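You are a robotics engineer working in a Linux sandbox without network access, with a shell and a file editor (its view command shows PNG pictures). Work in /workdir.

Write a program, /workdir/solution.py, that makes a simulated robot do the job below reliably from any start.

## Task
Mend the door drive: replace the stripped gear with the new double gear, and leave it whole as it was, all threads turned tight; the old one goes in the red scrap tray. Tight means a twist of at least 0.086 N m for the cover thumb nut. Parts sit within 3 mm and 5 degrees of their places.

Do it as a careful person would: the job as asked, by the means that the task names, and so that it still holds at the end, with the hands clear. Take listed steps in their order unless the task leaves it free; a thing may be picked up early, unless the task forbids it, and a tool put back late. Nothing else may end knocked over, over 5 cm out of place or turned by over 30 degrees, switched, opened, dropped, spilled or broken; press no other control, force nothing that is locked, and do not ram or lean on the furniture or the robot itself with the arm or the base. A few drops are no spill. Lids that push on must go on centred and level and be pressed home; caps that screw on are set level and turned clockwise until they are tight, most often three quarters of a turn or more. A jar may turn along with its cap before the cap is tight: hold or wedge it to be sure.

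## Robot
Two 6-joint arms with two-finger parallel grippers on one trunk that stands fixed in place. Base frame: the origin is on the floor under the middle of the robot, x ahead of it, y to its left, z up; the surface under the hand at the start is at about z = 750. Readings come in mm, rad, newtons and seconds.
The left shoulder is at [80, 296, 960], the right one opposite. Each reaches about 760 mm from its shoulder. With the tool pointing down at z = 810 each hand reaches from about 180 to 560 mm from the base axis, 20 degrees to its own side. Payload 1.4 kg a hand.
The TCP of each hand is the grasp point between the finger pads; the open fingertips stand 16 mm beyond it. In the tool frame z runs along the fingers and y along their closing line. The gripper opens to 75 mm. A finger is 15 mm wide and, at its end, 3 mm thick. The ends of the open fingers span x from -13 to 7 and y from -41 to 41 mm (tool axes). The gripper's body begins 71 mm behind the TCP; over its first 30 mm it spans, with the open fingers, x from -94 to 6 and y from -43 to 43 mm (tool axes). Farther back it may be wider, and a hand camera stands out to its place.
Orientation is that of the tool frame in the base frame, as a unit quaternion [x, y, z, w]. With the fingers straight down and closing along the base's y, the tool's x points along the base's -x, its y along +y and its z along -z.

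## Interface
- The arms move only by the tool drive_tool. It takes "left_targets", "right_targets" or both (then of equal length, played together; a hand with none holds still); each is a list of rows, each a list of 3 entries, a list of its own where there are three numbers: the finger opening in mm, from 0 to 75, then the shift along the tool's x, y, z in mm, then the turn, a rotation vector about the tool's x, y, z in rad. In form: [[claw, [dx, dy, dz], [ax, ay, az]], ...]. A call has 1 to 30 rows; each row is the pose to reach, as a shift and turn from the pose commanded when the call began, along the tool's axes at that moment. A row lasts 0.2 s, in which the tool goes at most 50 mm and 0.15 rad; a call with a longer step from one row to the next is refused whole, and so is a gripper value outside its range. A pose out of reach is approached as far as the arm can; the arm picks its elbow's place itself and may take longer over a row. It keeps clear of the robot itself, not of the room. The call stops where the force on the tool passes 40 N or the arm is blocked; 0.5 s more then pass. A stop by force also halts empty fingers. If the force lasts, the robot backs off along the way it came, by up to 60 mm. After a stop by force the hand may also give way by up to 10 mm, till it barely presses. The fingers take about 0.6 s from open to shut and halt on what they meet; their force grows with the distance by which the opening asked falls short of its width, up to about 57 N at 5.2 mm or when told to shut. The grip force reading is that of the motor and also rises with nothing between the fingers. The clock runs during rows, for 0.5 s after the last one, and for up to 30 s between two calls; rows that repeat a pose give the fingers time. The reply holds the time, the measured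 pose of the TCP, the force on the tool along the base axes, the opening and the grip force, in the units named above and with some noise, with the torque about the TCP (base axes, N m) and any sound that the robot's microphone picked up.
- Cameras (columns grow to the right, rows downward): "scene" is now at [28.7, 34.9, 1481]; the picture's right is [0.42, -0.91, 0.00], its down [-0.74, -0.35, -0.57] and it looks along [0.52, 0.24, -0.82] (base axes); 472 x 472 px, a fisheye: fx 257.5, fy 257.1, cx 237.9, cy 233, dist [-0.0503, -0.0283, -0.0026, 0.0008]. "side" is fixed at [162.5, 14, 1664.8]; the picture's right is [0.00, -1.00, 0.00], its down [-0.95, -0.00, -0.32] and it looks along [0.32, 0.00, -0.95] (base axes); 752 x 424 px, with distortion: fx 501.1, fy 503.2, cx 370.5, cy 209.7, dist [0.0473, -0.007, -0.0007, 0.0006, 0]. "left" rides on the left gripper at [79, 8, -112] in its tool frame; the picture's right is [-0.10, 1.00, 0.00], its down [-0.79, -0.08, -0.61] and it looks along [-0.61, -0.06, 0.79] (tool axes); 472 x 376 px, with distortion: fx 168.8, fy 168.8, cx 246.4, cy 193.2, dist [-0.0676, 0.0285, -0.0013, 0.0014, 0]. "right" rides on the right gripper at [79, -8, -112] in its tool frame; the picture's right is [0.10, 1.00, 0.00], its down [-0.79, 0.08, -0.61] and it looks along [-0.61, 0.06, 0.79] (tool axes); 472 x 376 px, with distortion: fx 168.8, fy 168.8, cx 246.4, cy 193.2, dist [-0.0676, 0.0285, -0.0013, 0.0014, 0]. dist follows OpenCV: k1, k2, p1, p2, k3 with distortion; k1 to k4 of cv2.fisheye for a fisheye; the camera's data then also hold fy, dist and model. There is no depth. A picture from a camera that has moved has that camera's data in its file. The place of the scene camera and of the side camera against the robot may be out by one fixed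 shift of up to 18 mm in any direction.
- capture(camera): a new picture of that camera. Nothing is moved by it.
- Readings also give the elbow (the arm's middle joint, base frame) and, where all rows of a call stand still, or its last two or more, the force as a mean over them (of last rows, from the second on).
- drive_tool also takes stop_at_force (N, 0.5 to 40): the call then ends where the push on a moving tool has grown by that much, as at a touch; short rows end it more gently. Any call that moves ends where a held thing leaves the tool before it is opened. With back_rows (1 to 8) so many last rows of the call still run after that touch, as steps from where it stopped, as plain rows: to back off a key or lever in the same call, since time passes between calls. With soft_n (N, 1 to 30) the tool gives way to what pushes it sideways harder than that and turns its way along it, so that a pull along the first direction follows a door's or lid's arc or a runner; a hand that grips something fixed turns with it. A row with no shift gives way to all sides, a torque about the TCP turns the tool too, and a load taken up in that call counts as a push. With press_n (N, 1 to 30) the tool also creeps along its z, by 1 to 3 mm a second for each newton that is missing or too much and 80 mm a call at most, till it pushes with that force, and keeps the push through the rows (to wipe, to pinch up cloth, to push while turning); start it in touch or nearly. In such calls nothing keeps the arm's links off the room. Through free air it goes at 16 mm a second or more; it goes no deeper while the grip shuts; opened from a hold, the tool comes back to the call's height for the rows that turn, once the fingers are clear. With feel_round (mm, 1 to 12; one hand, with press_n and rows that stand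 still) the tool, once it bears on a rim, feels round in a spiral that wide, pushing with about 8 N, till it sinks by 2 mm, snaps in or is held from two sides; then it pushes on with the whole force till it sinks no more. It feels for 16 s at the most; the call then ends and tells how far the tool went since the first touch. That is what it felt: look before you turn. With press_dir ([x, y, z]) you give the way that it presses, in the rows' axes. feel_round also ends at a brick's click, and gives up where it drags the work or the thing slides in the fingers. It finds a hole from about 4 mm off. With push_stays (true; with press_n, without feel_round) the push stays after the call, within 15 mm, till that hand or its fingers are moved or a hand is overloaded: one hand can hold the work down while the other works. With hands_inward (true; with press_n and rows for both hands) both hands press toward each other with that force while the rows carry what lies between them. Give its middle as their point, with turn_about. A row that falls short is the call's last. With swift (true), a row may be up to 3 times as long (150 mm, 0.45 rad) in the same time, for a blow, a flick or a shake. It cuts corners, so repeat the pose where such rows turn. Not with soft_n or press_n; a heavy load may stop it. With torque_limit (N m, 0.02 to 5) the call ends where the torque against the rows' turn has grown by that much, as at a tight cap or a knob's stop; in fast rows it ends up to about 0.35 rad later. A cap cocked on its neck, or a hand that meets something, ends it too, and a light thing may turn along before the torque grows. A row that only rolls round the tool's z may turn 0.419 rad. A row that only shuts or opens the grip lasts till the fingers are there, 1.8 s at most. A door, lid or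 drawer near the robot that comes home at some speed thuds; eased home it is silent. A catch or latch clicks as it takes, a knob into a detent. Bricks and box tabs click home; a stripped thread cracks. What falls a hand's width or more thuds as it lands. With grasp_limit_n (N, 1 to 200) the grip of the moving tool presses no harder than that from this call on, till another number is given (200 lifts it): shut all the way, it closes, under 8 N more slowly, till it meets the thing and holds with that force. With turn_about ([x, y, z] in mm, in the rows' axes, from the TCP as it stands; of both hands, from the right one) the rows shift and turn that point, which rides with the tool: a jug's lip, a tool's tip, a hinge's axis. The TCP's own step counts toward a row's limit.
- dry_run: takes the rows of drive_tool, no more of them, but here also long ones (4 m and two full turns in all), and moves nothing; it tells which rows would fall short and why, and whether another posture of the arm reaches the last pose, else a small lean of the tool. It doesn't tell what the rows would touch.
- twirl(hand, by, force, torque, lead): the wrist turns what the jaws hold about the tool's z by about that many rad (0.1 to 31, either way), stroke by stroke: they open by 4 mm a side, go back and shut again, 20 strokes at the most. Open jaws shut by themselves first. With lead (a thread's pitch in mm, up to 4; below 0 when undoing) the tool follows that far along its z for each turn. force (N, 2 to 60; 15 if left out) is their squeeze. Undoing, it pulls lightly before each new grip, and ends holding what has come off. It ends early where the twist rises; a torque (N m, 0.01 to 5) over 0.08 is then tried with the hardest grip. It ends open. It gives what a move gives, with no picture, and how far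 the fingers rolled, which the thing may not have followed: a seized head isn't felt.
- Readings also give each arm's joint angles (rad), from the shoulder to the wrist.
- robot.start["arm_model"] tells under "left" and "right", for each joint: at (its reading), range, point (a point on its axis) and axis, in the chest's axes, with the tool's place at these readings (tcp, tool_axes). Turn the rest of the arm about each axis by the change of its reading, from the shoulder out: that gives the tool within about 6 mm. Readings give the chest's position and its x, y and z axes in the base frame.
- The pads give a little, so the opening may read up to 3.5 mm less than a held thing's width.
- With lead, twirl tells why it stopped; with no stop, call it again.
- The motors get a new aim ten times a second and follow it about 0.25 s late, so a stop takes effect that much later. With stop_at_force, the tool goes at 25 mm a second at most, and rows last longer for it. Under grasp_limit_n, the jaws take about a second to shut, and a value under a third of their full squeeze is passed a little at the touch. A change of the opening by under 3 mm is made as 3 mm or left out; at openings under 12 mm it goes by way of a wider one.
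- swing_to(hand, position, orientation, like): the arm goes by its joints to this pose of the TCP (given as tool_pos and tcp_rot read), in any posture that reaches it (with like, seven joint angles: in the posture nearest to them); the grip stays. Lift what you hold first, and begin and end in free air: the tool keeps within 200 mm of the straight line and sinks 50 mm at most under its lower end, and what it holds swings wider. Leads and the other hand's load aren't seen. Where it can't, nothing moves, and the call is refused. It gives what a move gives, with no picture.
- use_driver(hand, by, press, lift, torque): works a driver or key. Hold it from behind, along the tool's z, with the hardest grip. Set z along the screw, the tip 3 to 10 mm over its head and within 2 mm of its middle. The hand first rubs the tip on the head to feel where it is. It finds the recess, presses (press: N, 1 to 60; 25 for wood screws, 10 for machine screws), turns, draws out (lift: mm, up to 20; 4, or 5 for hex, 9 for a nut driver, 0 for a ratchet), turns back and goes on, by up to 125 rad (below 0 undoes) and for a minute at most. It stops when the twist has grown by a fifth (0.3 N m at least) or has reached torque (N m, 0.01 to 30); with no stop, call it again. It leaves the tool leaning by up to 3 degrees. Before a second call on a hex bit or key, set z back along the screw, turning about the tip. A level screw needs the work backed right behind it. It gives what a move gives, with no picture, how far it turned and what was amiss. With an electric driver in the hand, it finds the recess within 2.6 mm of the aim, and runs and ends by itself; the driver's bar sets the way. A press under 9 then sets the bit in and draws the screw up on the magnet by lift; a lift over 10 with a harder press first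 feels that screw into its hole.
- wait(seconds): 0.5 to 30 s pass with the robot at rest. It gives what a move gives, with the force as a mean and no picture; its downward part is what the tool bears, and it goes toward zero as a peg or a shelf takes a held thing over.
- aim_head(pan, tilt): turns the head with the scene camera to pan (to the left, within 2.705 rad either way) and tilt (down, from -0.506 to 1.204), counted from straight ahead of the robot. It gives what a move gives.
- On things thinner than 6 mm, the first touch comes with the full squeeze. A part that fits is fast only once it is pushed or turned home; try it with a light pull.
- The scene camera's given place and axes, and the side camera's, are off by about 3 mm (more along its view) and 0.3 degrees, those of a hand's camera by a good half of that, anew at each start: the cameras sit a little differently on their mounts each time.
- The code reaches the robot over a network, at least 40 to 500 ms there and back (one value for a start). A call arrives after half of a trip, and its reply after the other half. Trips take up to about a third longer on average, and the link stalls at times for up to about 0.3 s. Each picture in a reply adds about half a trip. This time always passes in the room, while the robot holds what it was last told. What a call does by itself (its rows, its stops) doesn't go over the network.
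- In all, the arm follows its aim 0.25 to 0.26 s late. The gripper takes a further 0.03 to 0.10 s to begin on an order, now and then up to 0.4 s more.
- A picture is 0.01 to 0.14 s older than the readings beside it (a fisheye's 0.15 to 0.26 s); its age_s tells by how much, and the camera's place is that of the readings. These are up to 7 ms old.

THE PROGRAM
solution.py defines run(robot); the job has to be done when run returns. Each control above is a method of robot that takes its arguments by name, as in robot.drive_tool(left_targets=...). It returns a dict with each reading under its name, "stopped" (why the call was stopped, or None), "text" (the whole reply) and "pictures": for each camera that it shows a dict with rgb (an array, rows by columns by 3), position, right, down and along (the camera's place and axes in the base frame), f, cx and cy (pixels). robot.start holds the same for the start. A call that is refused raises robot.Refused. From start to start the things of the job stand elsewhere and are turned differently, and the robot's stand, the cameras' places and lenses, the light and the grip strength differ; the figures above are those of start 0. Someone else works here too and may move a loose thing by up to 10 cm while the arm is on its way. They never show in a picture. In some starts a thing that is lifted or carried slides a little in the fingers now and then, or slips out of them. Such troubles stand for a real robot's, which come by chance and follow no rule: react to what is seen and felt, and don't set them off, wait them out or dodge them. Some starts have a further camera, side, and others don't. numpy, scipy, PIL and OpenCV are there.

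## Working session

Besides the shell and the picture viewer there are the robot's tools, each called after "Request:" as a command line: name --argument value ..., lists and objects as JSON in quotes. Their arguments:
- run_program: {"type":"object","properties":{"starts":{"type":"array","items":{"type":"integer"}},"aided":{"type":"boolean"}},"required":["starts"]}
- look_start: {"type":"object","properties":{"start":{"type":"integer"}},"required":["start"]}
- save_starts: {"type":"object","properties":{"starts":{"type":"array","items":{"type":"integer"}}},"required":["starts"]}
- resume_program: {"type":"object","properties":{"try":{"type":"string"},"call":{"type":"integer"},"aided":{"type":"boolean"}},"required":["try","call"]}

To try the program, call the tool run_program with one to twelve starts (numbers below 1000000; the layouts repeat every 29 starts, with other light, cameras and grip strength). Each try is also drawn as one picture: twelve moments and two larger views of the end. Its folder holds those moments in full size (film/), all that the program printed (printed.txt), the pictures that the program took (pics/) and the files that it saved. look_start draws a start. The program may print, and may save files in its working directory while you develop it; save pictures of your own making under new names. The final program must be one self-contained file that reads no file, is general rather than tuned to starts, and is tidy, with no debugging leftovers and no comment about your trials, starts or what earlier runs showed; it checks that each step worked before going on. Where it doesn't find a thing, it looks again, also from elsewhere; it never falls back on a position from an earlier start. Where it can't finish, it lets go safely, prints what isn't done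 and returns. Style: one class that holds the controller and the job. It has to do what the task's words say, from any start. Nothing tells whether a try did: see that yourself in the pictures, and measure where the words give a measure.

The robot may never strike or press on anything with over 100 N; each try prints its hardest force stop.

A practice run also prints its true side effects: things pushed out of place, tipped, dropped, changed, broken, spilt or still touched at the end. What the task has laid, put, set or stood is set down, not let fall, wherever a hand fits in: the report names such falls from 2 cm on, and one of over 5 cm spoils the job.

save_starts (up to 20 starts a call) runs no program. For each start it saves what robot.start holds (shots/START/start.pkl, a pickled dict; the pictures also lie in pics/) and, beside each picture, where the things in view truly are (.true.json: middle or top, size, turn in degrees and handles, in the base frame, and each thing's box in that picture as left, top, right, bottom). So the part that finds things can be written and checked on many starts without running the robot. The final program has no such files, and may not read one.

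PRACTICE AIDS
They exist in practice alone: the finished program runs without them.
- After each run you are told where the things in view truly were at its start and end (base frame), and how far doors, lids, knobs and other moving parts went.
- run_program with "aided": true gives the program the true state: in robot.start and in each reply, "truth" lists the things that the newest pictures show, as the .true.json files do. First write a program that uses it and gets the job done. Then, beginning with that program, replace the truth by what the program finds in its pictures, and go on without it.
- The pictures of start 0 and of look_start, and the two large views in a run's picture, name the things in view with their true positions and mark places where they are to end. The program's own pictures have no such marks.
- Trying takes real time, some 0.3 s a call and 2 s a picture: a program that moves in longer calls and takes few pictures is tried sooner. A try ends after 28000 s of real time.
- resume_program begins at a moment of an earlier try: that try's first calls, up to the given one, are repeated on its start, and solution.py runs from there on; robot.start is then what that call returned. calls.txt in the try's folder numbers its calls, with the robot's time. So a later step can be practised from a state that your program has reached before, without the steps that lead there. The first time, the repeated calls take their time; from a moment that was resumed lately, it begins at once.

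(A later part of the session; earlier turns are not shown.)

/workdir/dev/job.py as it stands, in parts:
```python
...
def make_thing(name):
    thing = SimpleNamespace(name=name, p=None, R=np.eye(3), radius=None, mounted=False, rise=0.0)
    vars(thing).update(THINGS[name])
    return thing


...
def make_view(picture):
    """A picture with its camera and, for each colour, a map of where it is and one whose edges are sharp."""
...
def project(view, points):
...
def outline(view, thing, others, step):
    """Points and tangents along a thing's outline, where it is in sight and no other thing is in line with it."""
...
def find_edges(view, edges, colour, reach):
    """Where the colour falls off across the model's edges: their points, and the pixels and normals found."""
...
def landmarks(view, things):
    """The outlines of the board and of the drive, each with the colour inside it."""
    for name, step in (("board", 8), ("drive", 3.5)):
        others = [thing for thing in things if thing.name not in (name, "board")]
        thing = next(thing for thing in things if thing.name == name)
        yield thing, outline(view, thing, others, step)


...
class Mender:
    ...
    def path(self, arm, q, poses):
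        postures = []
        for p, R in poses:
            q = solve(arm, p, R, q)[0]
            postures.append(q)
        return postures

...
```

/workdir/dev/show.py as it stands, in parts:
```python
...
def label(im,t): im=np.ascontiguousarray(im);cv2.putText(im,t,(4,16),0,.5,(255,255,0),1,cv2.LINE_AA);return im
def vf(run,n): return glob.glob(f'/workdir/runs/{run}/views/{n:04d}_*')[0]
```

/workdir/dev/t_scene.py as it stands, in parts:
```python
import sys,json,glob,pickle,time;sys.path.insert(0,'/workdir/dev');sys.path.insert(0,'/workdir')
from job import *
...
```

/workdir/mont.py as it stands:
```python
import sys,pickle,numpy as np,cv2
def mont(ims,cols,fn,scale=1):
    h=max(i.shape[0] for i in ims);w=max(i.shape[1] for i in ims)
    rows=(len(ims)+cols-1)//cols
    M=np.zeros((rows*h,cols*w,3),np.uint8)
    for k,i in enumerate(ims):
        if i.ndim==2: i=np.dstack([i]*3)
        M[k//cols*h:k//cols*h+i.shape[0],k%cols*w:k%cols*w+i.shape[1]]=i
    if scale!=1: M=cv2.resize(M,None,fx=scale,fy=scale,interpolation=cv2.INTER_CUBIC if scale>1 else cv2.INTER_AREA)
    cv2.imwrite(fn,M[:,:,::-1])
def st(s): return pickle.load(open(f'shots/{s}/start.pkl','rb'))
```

```bash
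cd /workdir; for s in 0 5 22 3; do echo "== $s"; cut -c1-250 runs/012_start$s/log.txt; done
```

```text
== 0
    spot True tray est [204.   65.3  -0. ] 1.2 true [205.1  62.2   0. ] 0 tilt 0 (old)
    spot True new gear est [-208.8   85.2    0. ] 0.0 true [-200.8   84.9   -0.5] -50 tilt 0
found drive est [-5.2 30.9  0. ] 0.7 true [ 0.  29.7  0. ] 0 tilt 0 tray est [204.   65.3  -0. ] 1.2 true [205.1  62.2   0. ] 0 tilt 0 (old) new gear est [-208.8   85.2    0. ] 0.0 true [-200.8   84.9   -0.5] -50 tilt 0
6 12s overlook G [-66.1  31.4 135.5] h -0.03 surp [-0.6  1.2  2. ] sh 0.83 0.78  op 75.1 | nut est [-0.9 31.1 67. ] 0.2 true [ 0.  29.7 66.5] 0 tilt 0 | D [-0.9 31.1] 0.2 [ 0.  29.7] 0.0
range 0.20943951023931956 -1.6494516832127026 2.1505483167872987 0.2505483167872978
8 14s close_in G [-1.1 30.2 99.2] h -0.01 surp [ 0.4  0.1 -1.9] sh 0.83 0.67  op 38.0 | nut est [-0.9 31.1 67. ] 0.1 true [ 0.  29.7 66.5] 0 tilt 0 | D [-0.9 31.1] 0.1 [ 0.  29.7] 0.0
10 15s close_in G [-1.3 29.7 87. ] h -0.00 surp [ 0.2 -0.2 -0.2] sh 0.80 0.67  op 38.0 | nut est [-0.8 31.2 67. ] 0.2 true [ 0.  29.7 66.5] 0 tilt 0 | D [-0.8 31.2] 0.2 [ 0.  29.7] 0.0
12 17s close_in G [-1.8 29.4 76. ] h -0.00 surp [ 0.6 -2.4  0.3] sh 0.82 0.69  op 38.0 | nut est [-0.8 31.3 67. ] 0.2 true [ 0.  29.7 66.5] 0 tilt 0 | D [-0.8 31.3] 0.2 [ 0.  29.7] 0.0
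14 18s grip_nut G [-0.9 29.8 76.6] h -0.00 surp [-0.  -0.1 -0.2] sh 0.82 0.74  op 38.0 | nut est [-0.8 31.3 67. ] 0.2 true [ 0.  29.7 66.5] 0 tilt 0 | D [-0.8 31.3] 0.2 [ 0.  29.7] 0.0
16 20s grasp G [ 1.3 32.4 76.5] h 0.00 surp [-0.4  0.2 -0.4] sh 0.82 0.67  op 16.4 | nut est [-0.8 31.2 67. ] 0.1 true [ 0.  29.7 66.5] 0 tilt 0 | D [-0.8 31.2] 0.1 [ 0.  29.7] 0.0
   >> gripped h 0.001 lag [-5.5  7.9 -3.  -4.2  1.7 -4.6] F [-1.5, 0.0, 0.6] T [0.03, 0.0, 0.03] Tz -0.025 grip 27.4 16.4
   >> undo 0.03 h 0.018 lag [-6.5 13.1 -7.6 -6.1  3.6 17.4] F [-6.4, 3.4, 0.1] T [-0.01, 0.04, -0.15] Tz 0.139 grip 27.3 16.4
   >> undo 0.06 h 0.048 lag [ -6.  -14.1   9.6  -8.1   4.3  17.2] F [4.8, -3.5, 0.0] T [0.07, 0.11, -0.15] Tz 0.142 grip 27.5 16.4
   >> undo 0.10 h 0.093 lag [-5.9 -8.1 11.9 -9.7  4.5 12.8] F [0.0, 1.5, 1.6] T [-0.01, 0.0, -0.17] Tz 0.164 grip 27.4 16.4
   >> undo 0.20 h 0.190 lag [ -4.1 -13.9   9.3  -6.5   7.3  17. ] F [4.3, -3.0, 0.0] T [0.05, 0.12, -0.1] Tz 0.092 grip 27.1 16.4
   >> undo 0.50 h 0.497 lag [-3.6 -5.8  8.9  6.8  2.3 11.4] F [1.6, -2.0, 1.0] T [-0.02, -0.05, -0.07] Tz 0.067 grip 27.3 16.4
   >> undo 1.50 h 1.496 lag [ -0.7  15.9 -11.3   9.  -10.2  12.9] F [-3.6, 4.0, -0.1] T [-0.05, 0.01, -0.05] Tz 0.042 grip 27.3 16.4
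23 29s run G [-0.7 31.3 76.7] h 1.50 surp [ 1.9 -5.7 -0.1] sh 0.97 1.00  op 16.4 | nut est [-0.3 29.5 67.1] 85.7 true [ 0.  29.7 67.5] 86 tilt 0 | D [-0.8 31.3] 0.1 [ 0.  29.7] 0.0
   STOP 24 stopped in row 15 (left hand): the torque grew by the amount asked; the commanded pose is now the measured one
   TEXT 24 stopped in row 15 (left hand): the torque grew by the amount asked; the commanded pose is now the measured one
   >> fast h -0.185 lag [0. 0. 0. 0. 0. 0.] F [-0.7, 0.7, -0.2] T [0.01, 0.09, -0.05] Tz 0.034 grip 27.1 16.4
25 36s run G [ 1.5 31.3 76. ] h -0.18 surp [-0.   1.4 -0.8] sh 0.78 0.59  op 16.4 | nut est [-0.8 31.  66.6] -10.6 true [ 0.  29.7 66.5] -9 tilt 0 | D [-0.8 31.2] 0.1 [ 0.  29.7] 0.0
   >> after h -0.185 lag [-0.2 -0.2  0.4 -0.1 -0.  -0.2] F [-1.5, 1.1, -0.9] T [-0.02, 0.04, -0.05] Tz 0.040 grip 27.7 16.4
   >> open h -0.185 lag [-0.4 -0.4  0.7 -0.3 -0.1 -0.4] F [0.0, 0.8, -0.3] T [-0.01, -0.05, -0.05] Tz 0.057 grip 0.1 38.3
28 38s run G [ 1.5 31.3 76. ] h -0.18 surp [-0.1  0.1 -0. ] sh 0.77 0.58  op 38.3 | nut est [-0.8 31.2 67. ] 0.1 true [ 0.  29.7 66.5] -9 tilt 0 | D [-0.8 31.2] 0.1 [ 0.  29.7] 0.0
   >> up h -0.177 lag [  4.5 -15.6 -14.4  10.7   6.3  -4.6] F [0.2, -0.1, -1.5] T [-0.03, -0.06, 0.01] Tz -0.002 grip 0.0 38.3
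   >> down h -0.178 lag [-1.1 15.9  1.9  0.8  2.7 -5.2] F [-1.3, 0.1, 1.0] T [-0.02, 0.02, 0.0] Tz -0.006 grip 0.0 38.3
31 42s run G [ 1.3 29.2 98.6] h -0.18 surp [ 0.4 -0.8  0.5] sh 0.83 0.66  op 38.3 | nut est [-0.8 31.1 67. ] 0.1 true [ 0.  29.7 66.5] -9 tilt 0 | D [-0.8 31.1] 0.1 [ 0.  29.7] 0.0
SAVED end at call 32
== 5
    spot True tray est [208.3  65.9  -0. ] 1.3 true [nan nan nan] nan tilt nan (old)
    spot True new gear est [-205.   47.    0.] 0.0 true [-198.7   44.5   -0.5] -78 tilt 0
found drive est [-1.3 32.1  0. ] 0.5 true [ 0.  29.7  0. ] 0 tilt 0 (old) tray est [208.3  65.9  -0. ] 1.3 true [nan nan nan] nan tilt nan (old) new gear est [-205.   47.    0.] 0.0 true [-198.7   44.5   -0.5] -78 tilt 0
6 12s overlook G [-55.8  58.  129. ] h -0.04 surp [ 4.7 27.9 -3.6] sh 0.90 0.88  op 74.9 | nut est [ 0.3 30.7 67. ] 0.2 true [ 0.  29.7 66.5] 0 tilt 0 | D [ 0.3 30.7] 0.2 [ 0.  29.7] 0.0
range 0.20943951023931956 -1.6373998142428992 2.062600185757102 0.26260018575710126
8 15s close_in G [  4.9  30.4 105.9] h -0.01 surp [4.9 1.2 3.5] sh 0.87 0.74  op 37.9 | nut est [ 0.3 30.8 67. ] 0.1 true [ 0.  29.7 66.5] 0 tilt 0 | D [ 0.3 30.8] 0.1 [ 0.  29.7] 0.0
10 17s close_in G [-2.7 28.4 84.4] h 0.00 surp [-2.3 -2.6  0. ] sh 0.87 0.80  op 37.9 | nut est [ 0.3 30.7 67. ] 0.1 true [ 0.  29.7 66.5] 0 tilt 0 | D [ 0.3 30.7] 0.1 [ 0.  29.7] 0.0
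12 18s close_in G [-0.3 28.9 77.8] h 0.00 surp [ 0.4 -0.8  1.2] sh 0.87 0.80  op 37.9 | nut est [ 0.3 30.6 67. ] 0.2 true [ 0.  29.7 66.5] 0 tilt 0 | D [ 0.3 30.6] 0.2 [ 0.  29.7] 0.0
14 19s grip_nut G [-1.  28.8 74.4] h 0.00 surp [ 0.2 -0.1  0.2] sh 0.88 0.79  op 37.9 | nut est [ 0.3 30.6 67. ] 0.2 true [ 0.  29.7 66.5] 0 tilt 0 | D [ 0.3 30.6] 0.2 [ 0.  29.7] 0.0
16 20s grip_nut G [-0.6 28.8 74.5] h 0.00 surp [-0.1 -0.2 -1.1] sh 0.90 0.83  op 37.9 | nut est [ 0.3 30.6 67. ] 0.2 true [ 0.  29.7 66.5] 0 tilt 0 | D [ 0.3 30.6] 0.2 [ 0.  29.7] 0.0
18 23s grasp G [-0.7 31.3 74.6] h 0.00 surp [ 0.   0.1 -0. ] sh 0.90 0.82  op 16.6 | nut est [ 0.3 30.5 67. ] 0.1 true [ 0.  29.7 66.5] 0 tilt 0 | D [ 0.3 30.5] 0.1 [ 0.  29.7] 0.0
   >> gripped h 0.002 lag [ -4.2 -15.2   1.7  -5.4  -2.9  -3.3] F [1.0, -1.2, 0.4] T [0.05, -0.11, 0.08] Tz -0.056 grip 27.4 16.6
   >> undo 0.03 h 0.020 lag [ -7.6   1.1 -11.4   1.6  -6.2  14.9] F [-2.6, 1.9, 0.0] T [0.02, -0.03, -0.12] Tz 0.125 grip 27.6 16.6
   >> undo 0.06 h 0.045 lag [-5.9  0.2 -8.  -4.4  4.6 20. ] F [0.1, 0.1, 0.3] T [0.05, 0.02, -0.12] Tz 0.122 grip 27.9 16.6
   >> undo 0.10 h 0.084 lag [ -6.9 -11.8  -2.1 -10.4   1.6  21.4] F [2.8, -1.5, -0.4] T [0.07, 0.06, -0.09] Tz 0.092 grip 27.5 16.6
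   >> undo 0.20 h 0.188 lag [-6.7 -8.1 -3.3  2.7  3.5 16.8] F [4.7, -3.1, 0.7] T [0.06, 0.04, -0.11] Tz 0.114 grip 27.2 16.6
   >> undo 0.50 h 0.497 lag [-4.6  5.7  4.3 -6.1  6.8  8.8] F [-4.4, 3.0, 0.5] T [-0.1, -0.05, -0.05] Tz 0.033 grip 27.7 16.6
   >> undo 1.50 h 1.491 lag [-2.2 10.1 -4.2  6.   6.5 14.7] F [-1.4, 1.4, 0.7] T [0.03, 0.06, -0.06] Tz 0.071 grip 27.6 16.6
25 32s run G [ 0.3 27.1 75.3] h 1.49 surp [ 0.5 -2.3  1.3] sh 0.97 1.00  op 16.6 | nut est [ 0.8 28.3 67.7] 85.5 true [ 0.  29.7 67.5] 85 tilt 0 | D [ 0.3 30.6] 0.2 [ 0.  29.7] 0.0
   >> fast h 0.398 lag [ 1.8 -7.9 -1.3 -1.1  2.6 -8.7] F [-0.5, 0.3, 0.7] T [0.0, 0.04, 0.04] Tz -0.043 grip 27.7 16.6
   >> slow h -0.594 lag [  0.8   6.1   4.6  10.2   1.  -17.4] F [4.5, -4.0, 3.8] T [-0.05, -0.09, 0.13] Tz -0.110 grip 28.9 16.8
29 50s run G [ 2.  30.5 73.4] h -0.59 surp [-1.5  1.7 -0.7] sh 0.68 0.47  op 16.8 | nut est [ 2.6 29.5 65.8] -34.0 true [ 0.  29.7 66.5] -12 tilt 0 | D [ 0.3 30.2] 0.1 [ 0.  29.7] 0.0
   >> after h -0.596 lag [  1.4   4.3   7.2   7.1   1.2 -13.8] F [3.5, -3.1, 2.6] T [0.0, -0.07, 0.12] Tz -0.103 grip 29.4 16.8
   >> open h -0.593 lag [  2.5   3.1   9.7   5.7   1.1 -15.6] F [-0.4, -0.2, 0.8] T [0.0, -0.02, 0.04] Tz -0.035 grip 0.1 37.9
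32 53s run G [ 2.  30.2 73.7] h -0.59 surp [ 0.2 -1.2  0.5] sh 0.70 0.47  op 37.9 | nut est [ 0.3 29.9 67. ] -0.0 true [ 0.  29.7 66.5] -12 tilt 0 | D [ 0.3 29.9] -0.0 [ 0.  29.7] 0.0
   >> up h -0.601 lag [ 3.5  9.1 -4.2  5.8  4.8  0.5] F [-10.5, 7.4, -1.4] T [-0.03, -0.05, -0.06] Tz 0.068 grip 0.1 37.9
   >> down h -0.602 lag [ -3.  -15.3  27.  -18.7  -0.6   1.3] F [3.2, -2.7, 0.0] T [0.0, 0.01, -0.01] Tz 0.008 grip 0.1 37.9
35 56s run G [  5.1  28.1 102. ] h -0.61 surp [ 1.3 -2.7  0.5] sh 0.78 0.53  op 37.9 | nut est [ 0.3 29.7 67. ] -0.0 true [ 0.  29.7 66.5] -12 tilt 0 | D [ 0.3 29.7] -0.0 [ 0.  29.7] 0.0
SAVED end at call 36
== 22
    spot True tray est [207.   73.5  -0. ] 1.2 true [205.  62.   0.] 0 tilt 0
    spot True new gear est [-233.9   44.2    0. ] -0.0 true [-228.    46.    -0.5] 115 tilt 0
found drive est [-1.2 34.3  0. ] 2.0 true [ 0. 30.  0.] 0 tilt 0 tray est [207.   73.5  -0. ] 1.2 true [205.  62.   0.] 0 tilt 0 new gear est [-233.9   44.2    0. ] -0.0 true [-228.    46.    -0.5] 115 tilt 0
6 14s overlook G [-64.   41.7 127.9] h -0.02 surp [-4.2  6.4 -5.2] sh 0.75 0.79  op 74.9 | nut est [ 5.1 31.  67. ] 0.4 true [ 0.  30.  66.5] 0 tilt 0 | D [ 5.1 31. ] 0.4 [ 0. 30.] 0.0
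range 0.20943951023931956 -1.0278048998199556 2.7721951001800456 0.8721951001800442
8 16s close_in G [  5.4  34.8 100.8] h -0.01 surp [ 0.   1.6 -0.1] sh 0.95 0.97  op 38.1 | nut est [ 5.  31.1 67. ] 0.2 true [ 0.  30.  66.5] 0 tilt 0 | D [ 5.  31.1] 0.2 [ 0. 30.] 0.0
10 19s close_in G [ 3.1 29.2 84.5] h -0.00 surp [-1.6 -0.9 -0.9] sh 0.97 1.00  op 38.1 | nut est [ 5. 31. 67.] 0.1 true [ 0.  30.  66.5] 0 tilt 0 | D [ 5. 31.] 0.1 [ 0. 30.] 0.0
12 21s close_in G [ 2.9 29.4 76. ] h 0.00 surp [-0.1 -0.   1.6] sh 0.96 1.00  op 38.1 | nut est [ 5. 31. 67.] 0.1 true [ 0.  30.  66.5] 0 tilt 0 | D [ 5. 31.] 0.1 [ 0. 30.] 0.0
14 22s close_in G [ 5.3 31.9 75.1] h 0.00 surp [ 0.4 -0.1 -0.2] sh 0.94 1.00  op 38.1 | nut est [ 5. 31. 67.] 0.1 true [ 0.  30.  66.5] 0 tilt 0 | D [ 5. 31.] 0.1 [ 0. 30.] 0.0
16 24s grip_nut G [ 2.7 28.4 72.6] h 0.00 surp [-0.4 -0.4 -0.7] sh 0.99 1.00  op 38.1 | nut est [ 5.  30.9 67. ] 0.1 true [ 0.  30.  66.5] 0 tilt 0 | D [ 5.  30.9] 0.1 [ 0. 30.] 0.0
18 26s grip_nut G [ 5.3 31.3 78.5] h -0.00 surp [0.1 0.4 0.2] sh 0.94 1.00  op 38.1 | nut est [ 5.  30.9 67. ] 0.1 true [ 0.  30.  66.5] 0 tilt 0 | D [ 5.  30.9] 0.1 [ 0. 30.] 0.0
20 29s grasp G [ 6.5 33.4 79.3] h -0.00 surp [ 0.4 -0.5 -0.2] sh 0.87 1.00  op 16.3 | nut est [ 5.  30.9 67. ] 0.1 true [ 0.  30.  66.5] 0 tilt 0 | D [ 5.  30.9] 0.1 [ 0. 30.] 0.0
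   >> gripped h -0.004 lag [  3.7 -16.2   0.9   4.8  -4.2   1.1] F [-0.7, 1.2, 0.7] T [-0.04, -0.06, 0.01] Tz 0.002 grip 28.1 16.3
   >> undo 0.03 h 0.020 lag [ -3.3   9.4  -3.2 -13.2  -0.   18.1] F [0.7, -0.9, 1.5] T [0.06, 0.11, -0.12] Tz 0.096 grip 28.0 16.3
   >> undo 0.06 h 0.047 lag [ -0.4 -11.4   1.9  -1.   -3.1  16.8] F [-1.2, 1.6, 0.1] T [0.01, 0.01, -0.13] Tz 0.125 grip 28.1 16.3
   >> undo 0.10 h 0.090 lag [-4.2  6.5 -2.  -2.9 -2.5 17.8] F [-1.5, 1.2, -0.8] T [0.08, 0.12, -0.12] Tz 0.095 grip 28.4 16.3
   >> undo 0.20 h 0.193 lag [ -2.4 -14.5   7.7  -5.6  -2.9  17.1] F [0.0, -1.0, -0.2] T [-0.01, 0.08, -0.11] Tz 0.092 grip 28.1 16.3
   >> undo 0.50 h 0.501 lag [ -4.7 -13.8   7.8  -3.6  -8.8   8. ] F [4.9, -5.2, 1.4] T [0.08, -0.02, -0.09] Tz 0.100 grip 28.1 16.3
   >> undo 1.50 h 1.497 lag [ -3.8  -4.4 -16.3  21.5 -13.2  14. ] F [-1.9, 1.9, -0.6] T [-0.06, -0.08, -0.09] Tz 0.075 grip 27.8 16.3
27 40s run G [ 3.8 42.2 74. ] h 1.49 surp [ 2.1  7.2 -5.2] sh 0.72 0.95  op 16.3 | nut est [ 5.1 39.1 62. ] 85.1 true [ 0.  30.  67.5] 84 tilt 0 | D [ 5.  30.7] -0.1 [ 0. 30.] 0.0
   >> do 0.60 h 0.609 lag [  8.7  10.8  -7.5  17.   -3.5 -12.8] F [-4.1, 4.9, 0.4] T [-0.18, -0.02, 0.07] Tz -0.085 grip 28.1 16.3
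   >> do 0.30 h 0.307 lag [  2.1  12.7  -9.5  12.8  -2.3 -10.9] F [-4.1, 3.9, 0.2] T [-0.06, -0.05, 0.06] Tz -0.052 grip 28.2 16.3
   >> do 0.20 h 0.208 lag [  4.7  13.6 -10.1  12.7  -8.4 -13.7] F [-4.8, 4.1, -0.9] T [-0.08, -0.12, 0.08] Tz -0.057 grip 28.0 16.3
   >> do 0.10 h 0.114 lag [  4.9  14.4 -11.5  13.5  -7.3 -19.9] F [-4.6, 5.4, -1.6] T [-0.09, -0.05, 0.1] Tz -0.089 grip 27.8 16.3
   >> do 0.05 h 0.066 lag [  4.8  13.5  -9.3  11.2  -8.4 -21.9] F [-3.5, 3.7, 0.9] T [-0.1, -0.04, 0.11] Tz -0.100 grip 28.0 16.3
   >> do 0.00 h 0.016 lag [  4.5  14.7 -11.8  13.4  -9.2 -22.7] F [-4.2, 3.7, -0.2] T [-0.07, -0.1, 0.13] Tz -0.107 grip 28.4 16.3
34 51s run G [ 6.4 32.  79.3] h 0.02 surp [-0.2 -0.4  0.7] sh 0.98 0.99  op 16.3 | nut est [ 5.  30.7 67.1] 1.1 true [ 0.  30.  66.5] 1 tilt 0 | D [ 5.  30.7] 0.0 [ 0. 30.] 0.0
   >> do -0.05 h -0.030 lag [ -0.3  11.5  -4.2   5.6 -10.5 -23. ] F [-1.6, -0.2, 1.0] T [0.02, -0.11, 0.18] Tz -0.155 grip 28.2 16.3
36 53s run G [ 6.7 31.8 79.1] h -0.03 surp [ 1.5 -1.5  0.1] sh 0.87 0.99  op 16.3 | nut est [ 5.1 30.5 66.9] -1.9 true [ 0.  30.  66.5] -1 tilt 0 | D [ 5.  30.7] 0.0 [ 0. 30.] 0.0
   >> do -0.10 h -0.084 lag [ -2.9   6.5  -9.6   8.2  -8.6 -22.1] F [-5.8, 4.7, -0.3] T [0.01, -0.07, 0.19] Tz -0.172 grip 28.2 16.3
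38 55s run G [ 6.5 31.8 79.4] h -0.09 surp [0.4 0.1 0.2] sh 0.99 0.99  op 16.3 | nut est [ 4.9 30.5 67.2] -4.9 true [ 0.  30.  66.5] -3 tilt 0 | D [ 4.9 30.7] 0.0 [ 0. 30.] 0.0
   >> do -0.15 h -0.131 lag [  2.6   5.1  -8.2  10.1  -3.9 -27.8] F [-1.6, 0.6, 0.4] T [0.03, -0.02, 0.26] Tz -0.251 grip 28.3 16.3
40 58s run G [ 6.6 31.6 79.4] h -0.13 surp [-1.7  0.8 -0.3] sh 0.99 0.99  op 16.3 | nut est [ 4.9 30.4 67.1] -7.3 true [ 0.  30.  66.5] -5 tilt 0 | D [ 4.9 30.6] 0.1 [ 0. 30.] 0.0
   >> do -0.20 h -0.170 lag [  5.   11.   -3.    4.9  -4.7 -37. ] F [-1.5, 1.3, 1.5] T [-0.1, -0.04, 0.21] Tz -0.193 grip 28.0 16.3
42 60s run G [ 6.6 31.6 79.4] h -0.17 surp [-0.5  0.6  0.2] sh 0.98 0.99  op 16.3 | nut est [ 4.9 30.4 67.2] -9.7 true [ 0.  30.  66.5] -7 tilt 0 | D [ 4.9 30.6] 0.1 [ 0. 30.] 0.0
   >> do -0.30 h -0.277 lag [  6.6  12.5  -6.    5.7  -3.7 -27.8] F [-5.8, 4.7, 0.3] T [-0.1, -0.17, 0.25] Tz -0.205 grip 29.3 16.6
44 62s run G [ 6.8 31.5 79.2] h -0.28 surp [0.4 0.3 0.1] sh 0.98 0.98  op 16.6 | nut est [ 4.9 30.5 67. ] -15.9 true [ 0.  30.  66.5] -11 tilt 0 | D [ 4.9 30.7] -0.0 [ 0. 30.] 0.0
45 62s run G [ 6.7 31.6 79.1] h -0.28 surp [-0.   0.1 -0.1] sh 0.98 0.98  op 16.6 | nut est [ 4.9 30.6 66.9] -15.9 true [ 0.  30.  66.5] -11 tilt 0 | D [ 4.9 30.7] -0.0 [ 0. 30.] 0.0
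   >> after h -0.281 lag [  6.5  12.8  -6.1   5.2  -3.5 -25. ] F [-5.2, 4.4, -0.5] T [-0.04, -0.13, 0.18] Tz -0.148 grip 29.1 16.6
   >> open h -0.275 lag [  9.1  14.6  -7.8   7.2  -3.2 -28.2] F [0.0, -0.6, 0.1] T [-0.02, -0.02, -0.02] Tz 0.025 grip 0.0 38.4
48 66s run G [ 6.8 31.6 79. ] h -0.28 surp [ 0.9 -0.7 -0.6] sh 0.98 0.98  op 38.4 | nut est [ 4.9 30.8 67. ] 0.0 true [ 0.  30.  66.5] -12 tilt 0 | D [ 4.9 30.8] 0.0 [ 0. 30.] 0.0
   >> up h -0.285 lag [ -1.3 -18.7  -9.    8.8  -5.1   0.6] F [0.9, -0.5, -1.4] T [-0.05, -0.02, -0.02] Tz 0.027 grip 0.0 38.4
   >> down h -0.285 lag [-0.3 17.2 -3.4  1.5 -0.1  3.5] F [1.1, -0.7, 1.8] T [0.04, 0.01, -0.03] Tz 0.025 grip 0.0 38.4
51 71s run G [  6.8  30.3 100.3] h -0.29 surp [-0.  -0.4  0.2] sh 0.98 0.97  op 38.4 | nut est [ 4.8 30.7 67. ] 0.1 true [ 0.  30.  66.5] -12 tilt 0 | D [ 4.8 30.7] 0.1 [ 0. 30.] 0.0
SAVED end at call 52
== 3
    spot True tray est [207.9  70.9  -0. ] 1.6 true [205.  62.   0.] 0 tilt 0
    spot True new gear est [-142.4   -6.     0. ] -0.0 true [-140.    -2.    -0.5] 27 tilt 0
found drive est [-0.1 31.   0. ] 1.5 true [ 0. 30.  0.] 0 tilt 0 tray est [207.9  70.9  -0. ] 1.6 true [205.  62.   0.] 0 tilt 0 new gear est [-142.4   -6.     0. ] -0.0 true [-140.    -2.    -0.5] 27 tilt 0
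6 13s overlook G [-79.3  41.7 132.3] h -0.08 surp [-18.9  11.2  -2. ] sh 0.90 0.89  op 74.9 | nut est [ 0.4 30.9 67. ] 0.2 true [ 0.  30.  66.5] 0 tilt 0 | D [ 0.4 30.9] 0.2 [ 0. 30.] 0.0
range 0.20943951023931956 -0.851779342795666 2.8482206572043354 1.0482206572043338
8 15s close_in G [ -1.9  25.  101.1] h -0.00 surp [-2.5 -5.7  0.7] sh 0.85 0.70  op 38.1 | nut est [ 0.4 30.9 67. ] 0.1 true [ 0.  30.  66.5] 0 tilt 0 | D [ 0.4 30.9] 0.1 [ 0. 30.] 0.0
10 17s close_in G [ 3.1 31.9 89.5] h -0.00 surp [ 1.  -0.3  0.3] sh 0.82 0.69  op 38.1 | nut est [ 0.4 30.9 67. ] 0.1 true [ 0.  30.  66.5] 0 tilt 0 | D [ 0.4 30.9] 0.1 [ 0. 30.] 0.0
12 18s close_in G [ 0.9 30.  76.2] h 0.00 surp [ 2.1 -0.8  0.3] sh 0.83 0.70  op 38.1 | nut est [ 0.4 30.9 67. ] 0.1 true [ 0.  30.  66.5] 0 tilt 0 | D [ 0.4 30.9] 0.1 [ 0. 30.] 0.0
14 21s grasp G [ 0.4 30.7 75.2] h 0.00 surp [-0.5  0.2 -0.1] sh 0.84 0.70  op 16.4 | nut est [ 0.4 30.9 67. ] 0.1 true [ 0.  30.  66.5] 0 tilt 0 | D [ 0.4 30.9] 0.1 [ 0. 30.] 0.0
   >> gripped h 0.002 lag [-1.  14.5  2.7 -0.5  4.   3.2] F [2.1, -1.0, 2.3] T [-0.03, 0.0, -0.11] Tz 0.108 grip 30.1 16.4
   >> undo 0.03 h 0.019 lag [ -4.1  17.  -14.5   7.    4.8  18.3] F [-5.2, 2.5, -0.7] T [0.0, -0.17, -0.09] Tz 0.123 grip 30.7 16.4
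   >> undo 0.06 h 0.049 lag [ -1.    8.3   1.4 -12.3   3.2  17.4] F [0.5, 0.1, 0.2] T [0.05, 0.06, -0.11] Tz 0.096 grip 30.4 16.4
   >> undo 0.10 h 0.093 lag [-4.  -9.6  8.8 -9.8  4.9 14.5] F [4.0, -3.2, 0.4] T [0.1, 0.09, -0.08] Tz 0.061 grip 31.0 16.4
   >> undo 0.20 h 0.191 lag [-2.2 -4.5  4.4 -7.3  2.4 15.5] F [1.2, -0.5, -0.2] T [0.15, 0.04, -0.07] Tz 0.066 grip 30.0 16.4
   >> undo 0.50 h 0.495 lag [ -3.7 -10.7   6.8 -11.7  -0.9  13.2] F [4.4, -3.9, 0.5] T [0.08, 0.27, -0.11] Tz 0.068 grip 30.5 16.4
   >> undo 1.50 h 1.498 lag [ -0.9  20.4 -18.7  -2.9  -8.3  15.2] F [-4.5, 2.5, 0.7] T [0.03, 0.01, -0.07] Tz 0.075 grip 30.4 16.4
21 30s run G [ 1.4 28.8 75.6] h 1.50 surp [ 7.1 -0.7 -0.1] sh 0.97 1.00  op 16.4 | nut est [ 1.2 29.2 67.4] 85.8 true [ 0.  30.  67.5] 86 tilt 0 | D [ 0.4 31.1] 0.2 [ 0. 30.] 0.0
24 34s grasp G [ 1.5 31.5 75.6] h 1.51 surp [-0.8  0.3 -0.2] sh 0.96 1.00  op 16.8 | nut est [ 0.4 31.2 67.2] 0.3 true [ 0.  30.  67.5] 86 tilt 0 | D [ 0.4 31.2] 0.3 [ 0. 30.] 0.0
   >> do 0.60 h 0.608 lag [  2.7 -10.9   7.5  12.3  -5.5 -16.5] F [5.3, -3.1, 0.6] T [-0.03, -0.01, 0.12] Tz -0.118 grip 9.6 16.8
   >> do 0.30 h 0.306 lag [  0.7  14.8  -9.3  11.5   4.7 -11.4] F [-5.6, 2.4, -0.8] T [0.0, -0.08, 0.12] Tz -0.097 grip 9.6 16.8
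   >> do 0.20 h 0.203 lag [  3.7  13.1  -6.9  11.1   3.4 -12.3] F [-1.8, 1.0, 1.1] T [0.02, -0.06, 0.1] Tz -0.081 grip 10.0 16.8
   >> do 0.10 h 0.117 lag [ -0.1  10.9  -1.9   9.6   2.6 -21.6] F [0.8, -1.4, 2.7] T [0.04, -0.06, 0.1] Tz -0.081 grip 8.8 16.8
   >> do 0.05 h 0.054 lag [  3.8  15.1 -10.6  16.2   3.8 -13.2] F [-3.6, 2.2, 0.7] T [0.0, -0.05, 0.07] Tz -0.055 grip 9.0 16.8
   >> do 0.00 h 0.013 lag [ -2.8  13.9  -8.9  15.8   0.8 -21.2] F [-4.8, 3.0, -0.2] T [-0.01, 0.05, 0.09] Tz -0.100 grip 8.5 16.8
31 43s run G [ 3.  31.  75.4] h 0.02 surp [-0.1  0.4  0.1] sh 0.86 0.75  op 16.8 | nut est [ 2.7 31.9 67. ] 0.9 true [ 0.  30.  66.5] 2 tilt 0 | D [ 0.4 31.1] 0.2 [ 0. 30.] 0.0
   >> do -0.05 h -0.035 lag [ -2.   15.3 -10.8  19.2   2.1 -21.1] F [-6.3, 3.1, -0.7] T [-0.04, 0.0, 0.09] Tz -0.087 grip 9.2 16.8
33 45s run G [ 3.  30.8 75.3] h -0.04 surp [ 0.3 -0.5 -0.2] sh 0.83 0.69  op 16.8 | nut est [ 2.7 31.8 66.9] -2.1 true [ 0.  30.  66.5] -1 tilt 0 | D [ 0.4 31. ] 0.1 [ 0. 30.] 0.0
   >> do -0.10 h -0.090 lag [ -1.5  10.4  -2.4  10.7   3.5 -17.5] F [-5.0, 3.4, 0.3] T [-0.04, -0.05, 0.08] Tz -0.064 grip 9.0 16.8
35 46s run G [ 3.  30.5 75.3] h -0.09 surp [-0.3 -0.2  0. ] sh 0.82 0.67  op 16.8 | nut est [ 2.7 31.5 66.9] -5.1 true [ 0.  30.  66.5] -4 tilt 0 | D [ 0.4 30.9] 0.1 [ 0. 30.] 0.0
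   >> do -0.15 h -0.138 lag [ -2.8  13.4  -8.   15.9   2.3 -18.7] F [-4.7, 2.9, 0.4] T [-0.06, -0.02, 0.08] Tz -0.070 grip 9.5 16.8
37 48s run G [ 2.9 30.2 75.3] h -0.14 surp [ 0.3 -0.6  0. ] sh 0.84 0.69  op 16.8 | nut est [ 2.7 31.2 66.9] -8.0 true [ 0.  30.  66.5] -7 tilt 0 | D [ 0.4 30.8] 0.1 [ 0. 30.] 0.0
   >> do -0.20 h -0.192 lag [ -3.8   9.2  -0.9   7.3   4.5 -13.8] F [-5.6, 2.9, -0.5] T [-0.03, -0.08, 0.11] Tz -0.085 grip 9.1 16.8
39 49s run G [ 2.9 29.9 75.3] h -0.19 surp [ 0.2 -0.4  0.2] sh 0.78 0.58  op 16.8 | nut est [ 2.7 30.9 66.9] -11.0 true [ 0.  30.  66.5] -9 tilt 0 | D [ 0.4 30.7] 0.1 [ 0. 30.] 0.0
   >> do -0.30 h -0.288 lag [ -4.3  13.   -6.8  14.1   2.5 -18.8] F [-0.9, 0.2, -0.3] T [0.0, -0.06, 0.1] Tz -0.083 grip 9.5 17.1
41 51s run G [ 2.3 29.5 75.5] h -0.29 surp [-0.4 -0.8  0.1] sh 0.77 0.57  op 17.1 | nut est [ 2.2 30.5 67.1] -16.6 true [ 0.  30.  66.5] -10 tilt 0 | D [ 0.4 30.6] 0.1 [ 0. 30.] 0.0
42 51s run G [ 2.3 29.3 75.5] h -0.29 surp [ 0.  -0.2  0.1] sh 0.77 0.58  op 17.1 | nut est [ 2.2 30.4 67.1] -16.6 true [ 0.  30.  66.5] -10 tilt 0 | D [ 0.4 30.5] 0.0 [ 0. 30.] 0.0
   >> after h -0.287 lag [ -3.7  10.5  -2.9  10.4   3.7 -20.8] F [-4.4, 1.4, 0.2] T [0.06, -0.05, 0.11] Tz -0.099 grip 10.1 17.1
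   >> open h -0.302 lag [-4.4  9.6 -1.3 11.   1.5 -5.7] F [-4.3, 1.3, -0.5] T [0.01, -0.06, 0.07] Tz -0.055 grip 0.0 38.1
45 54s run G [ 2.5 30.6 75.6] h -0.30 surp [-0.   0.2  0.3] sh 0.78 0.57  op 38.1 | nut est [ 0.5 30.5 67. ] 0.0 true [ 0.  30.  66.5] -10 tilt 0 | D [ 0.5 30.5] 0.0 [ 0. 30.] 0.0
   >> up h -0.308 lag [  3.4 -11.  -24.6  18.8  -3.7  -2.7] F [0.1, 0.7, -1.8] T [0.0, -0.05, 0.01] Tz 0.002 grip 0.0 38.1
   >> down h -0.307 lag [ 0.2 15.5  6.7 -2.  -1.5 -1.9] F [-0.5, 0.1, 0.8] T [0.04, -0.01, -0.02] Tz 0.019 grip 0.0 38.1
48 57s run G [ 1.8 29.3 98.3] h -0.31 surp [-0.7 -1.  -0. ] sh 0.83 0.66  op 38.1 | nut est [ 0.5 30.4 67. ] 0.0 true [ 0.  30.  66.5] -10 tilt 0 | D [ 0.5 30.4] 0.0 [ 0. 30.] 0.0
SAVED end at call 49
```

```bash
cd /workdir; cat > dev/off.py <<'E'
"""offline helpers for saved views"""
import sys,glob,pickle;sys.path.insert(0,'/workdir/dev');sys.path.insert(0,'/workdir')
from job import *
from mont import mont
np.set_printoptions(precision=2,suppress=True,linewidth=220)
def vf(run,n): return glob.glob(f'/workdir/runs/{run}/views/{n:04d}_*')[0]
def load(fn):
    d=pickle.load(open(fn,'rb'))
    v=make_view(dict(rgb=d['rgb'],position=d['p'],right=d['R'][:,0],down=d['R'][:,1],along=d['R'][:,2],f=d['f'][0],fy=d['f'][1],cx=d['c'][0],cy=d['c'][1],dist=d['dist'],model='fisheye' if d['fisheye'] else 'radial'))
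    v.free=d['free'];v.d=d;v.T={}
    for n,(p,R,m) in d['things'].items():
        t=make_thing(n);t.p,t.R,t.mounted=p,R,m;v.T[n]=t
    v.known=[t for t in v.T.values() if t.p is not None]
    return v
def big(v,sc,gamma=1): return cv2.resize((255*(v.rgb/255)**gamma).astype(np.uint8),None,fx=sc,fy=sc,interpolation=cv2.INTER_CUBIC)
def dots(im,e,sc,col,r=20):
    for p in e: cv2.circle(im,tuple(np.round(((p+.5)*sc-.5)*16).astype(int).tolist()),r,col,-1,cv2.LINE_AA,4)
def label(im,t): im=np.ascontiguousarray(im);cv2.putText(im,t,(4,16),0,.5,(255,255,0),1,cv2.LINE_AA);return im
def overlay(v,sc=2,gamma=.8,extra=()):
    im=big(v,sc,gamma)
    marks=list(landmarks(v,v.known))+[(v.T[n],outline(v,v.T[n],[],1.5)) for n in extra]
    for t,edges in marks:
        if not len(edges): continue
        dots(im,project(v,edges[:,0]),sc,(255,0,0),14)
        pts,e,n=find_edges(v,edges,t.colour,3)
        if len(pts):
            r=((project(v,pts)-e)*n).sum(1)+(.2 if t.name=='board' else -.2)
            dots(im,e[np.abs(r)<.7],sc,(0,0,255),14);dots(im,e[np.abs(r)>=.7],sc,(255,255,0),14)
    return im
E
cat > s5.py <<'E'
import sys;sys.path.insert(0,'dev')
from off import *
ims=[label(overlay(load(vf(r,n))),f'{r} {n}') for r,n in (('012_start22',27),('012_start22',20),('012_start5',29),('012_start0',16))]
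mont(ims,2,'v/a.png')
E
python3 s5.py
```

```text
(no output)
```

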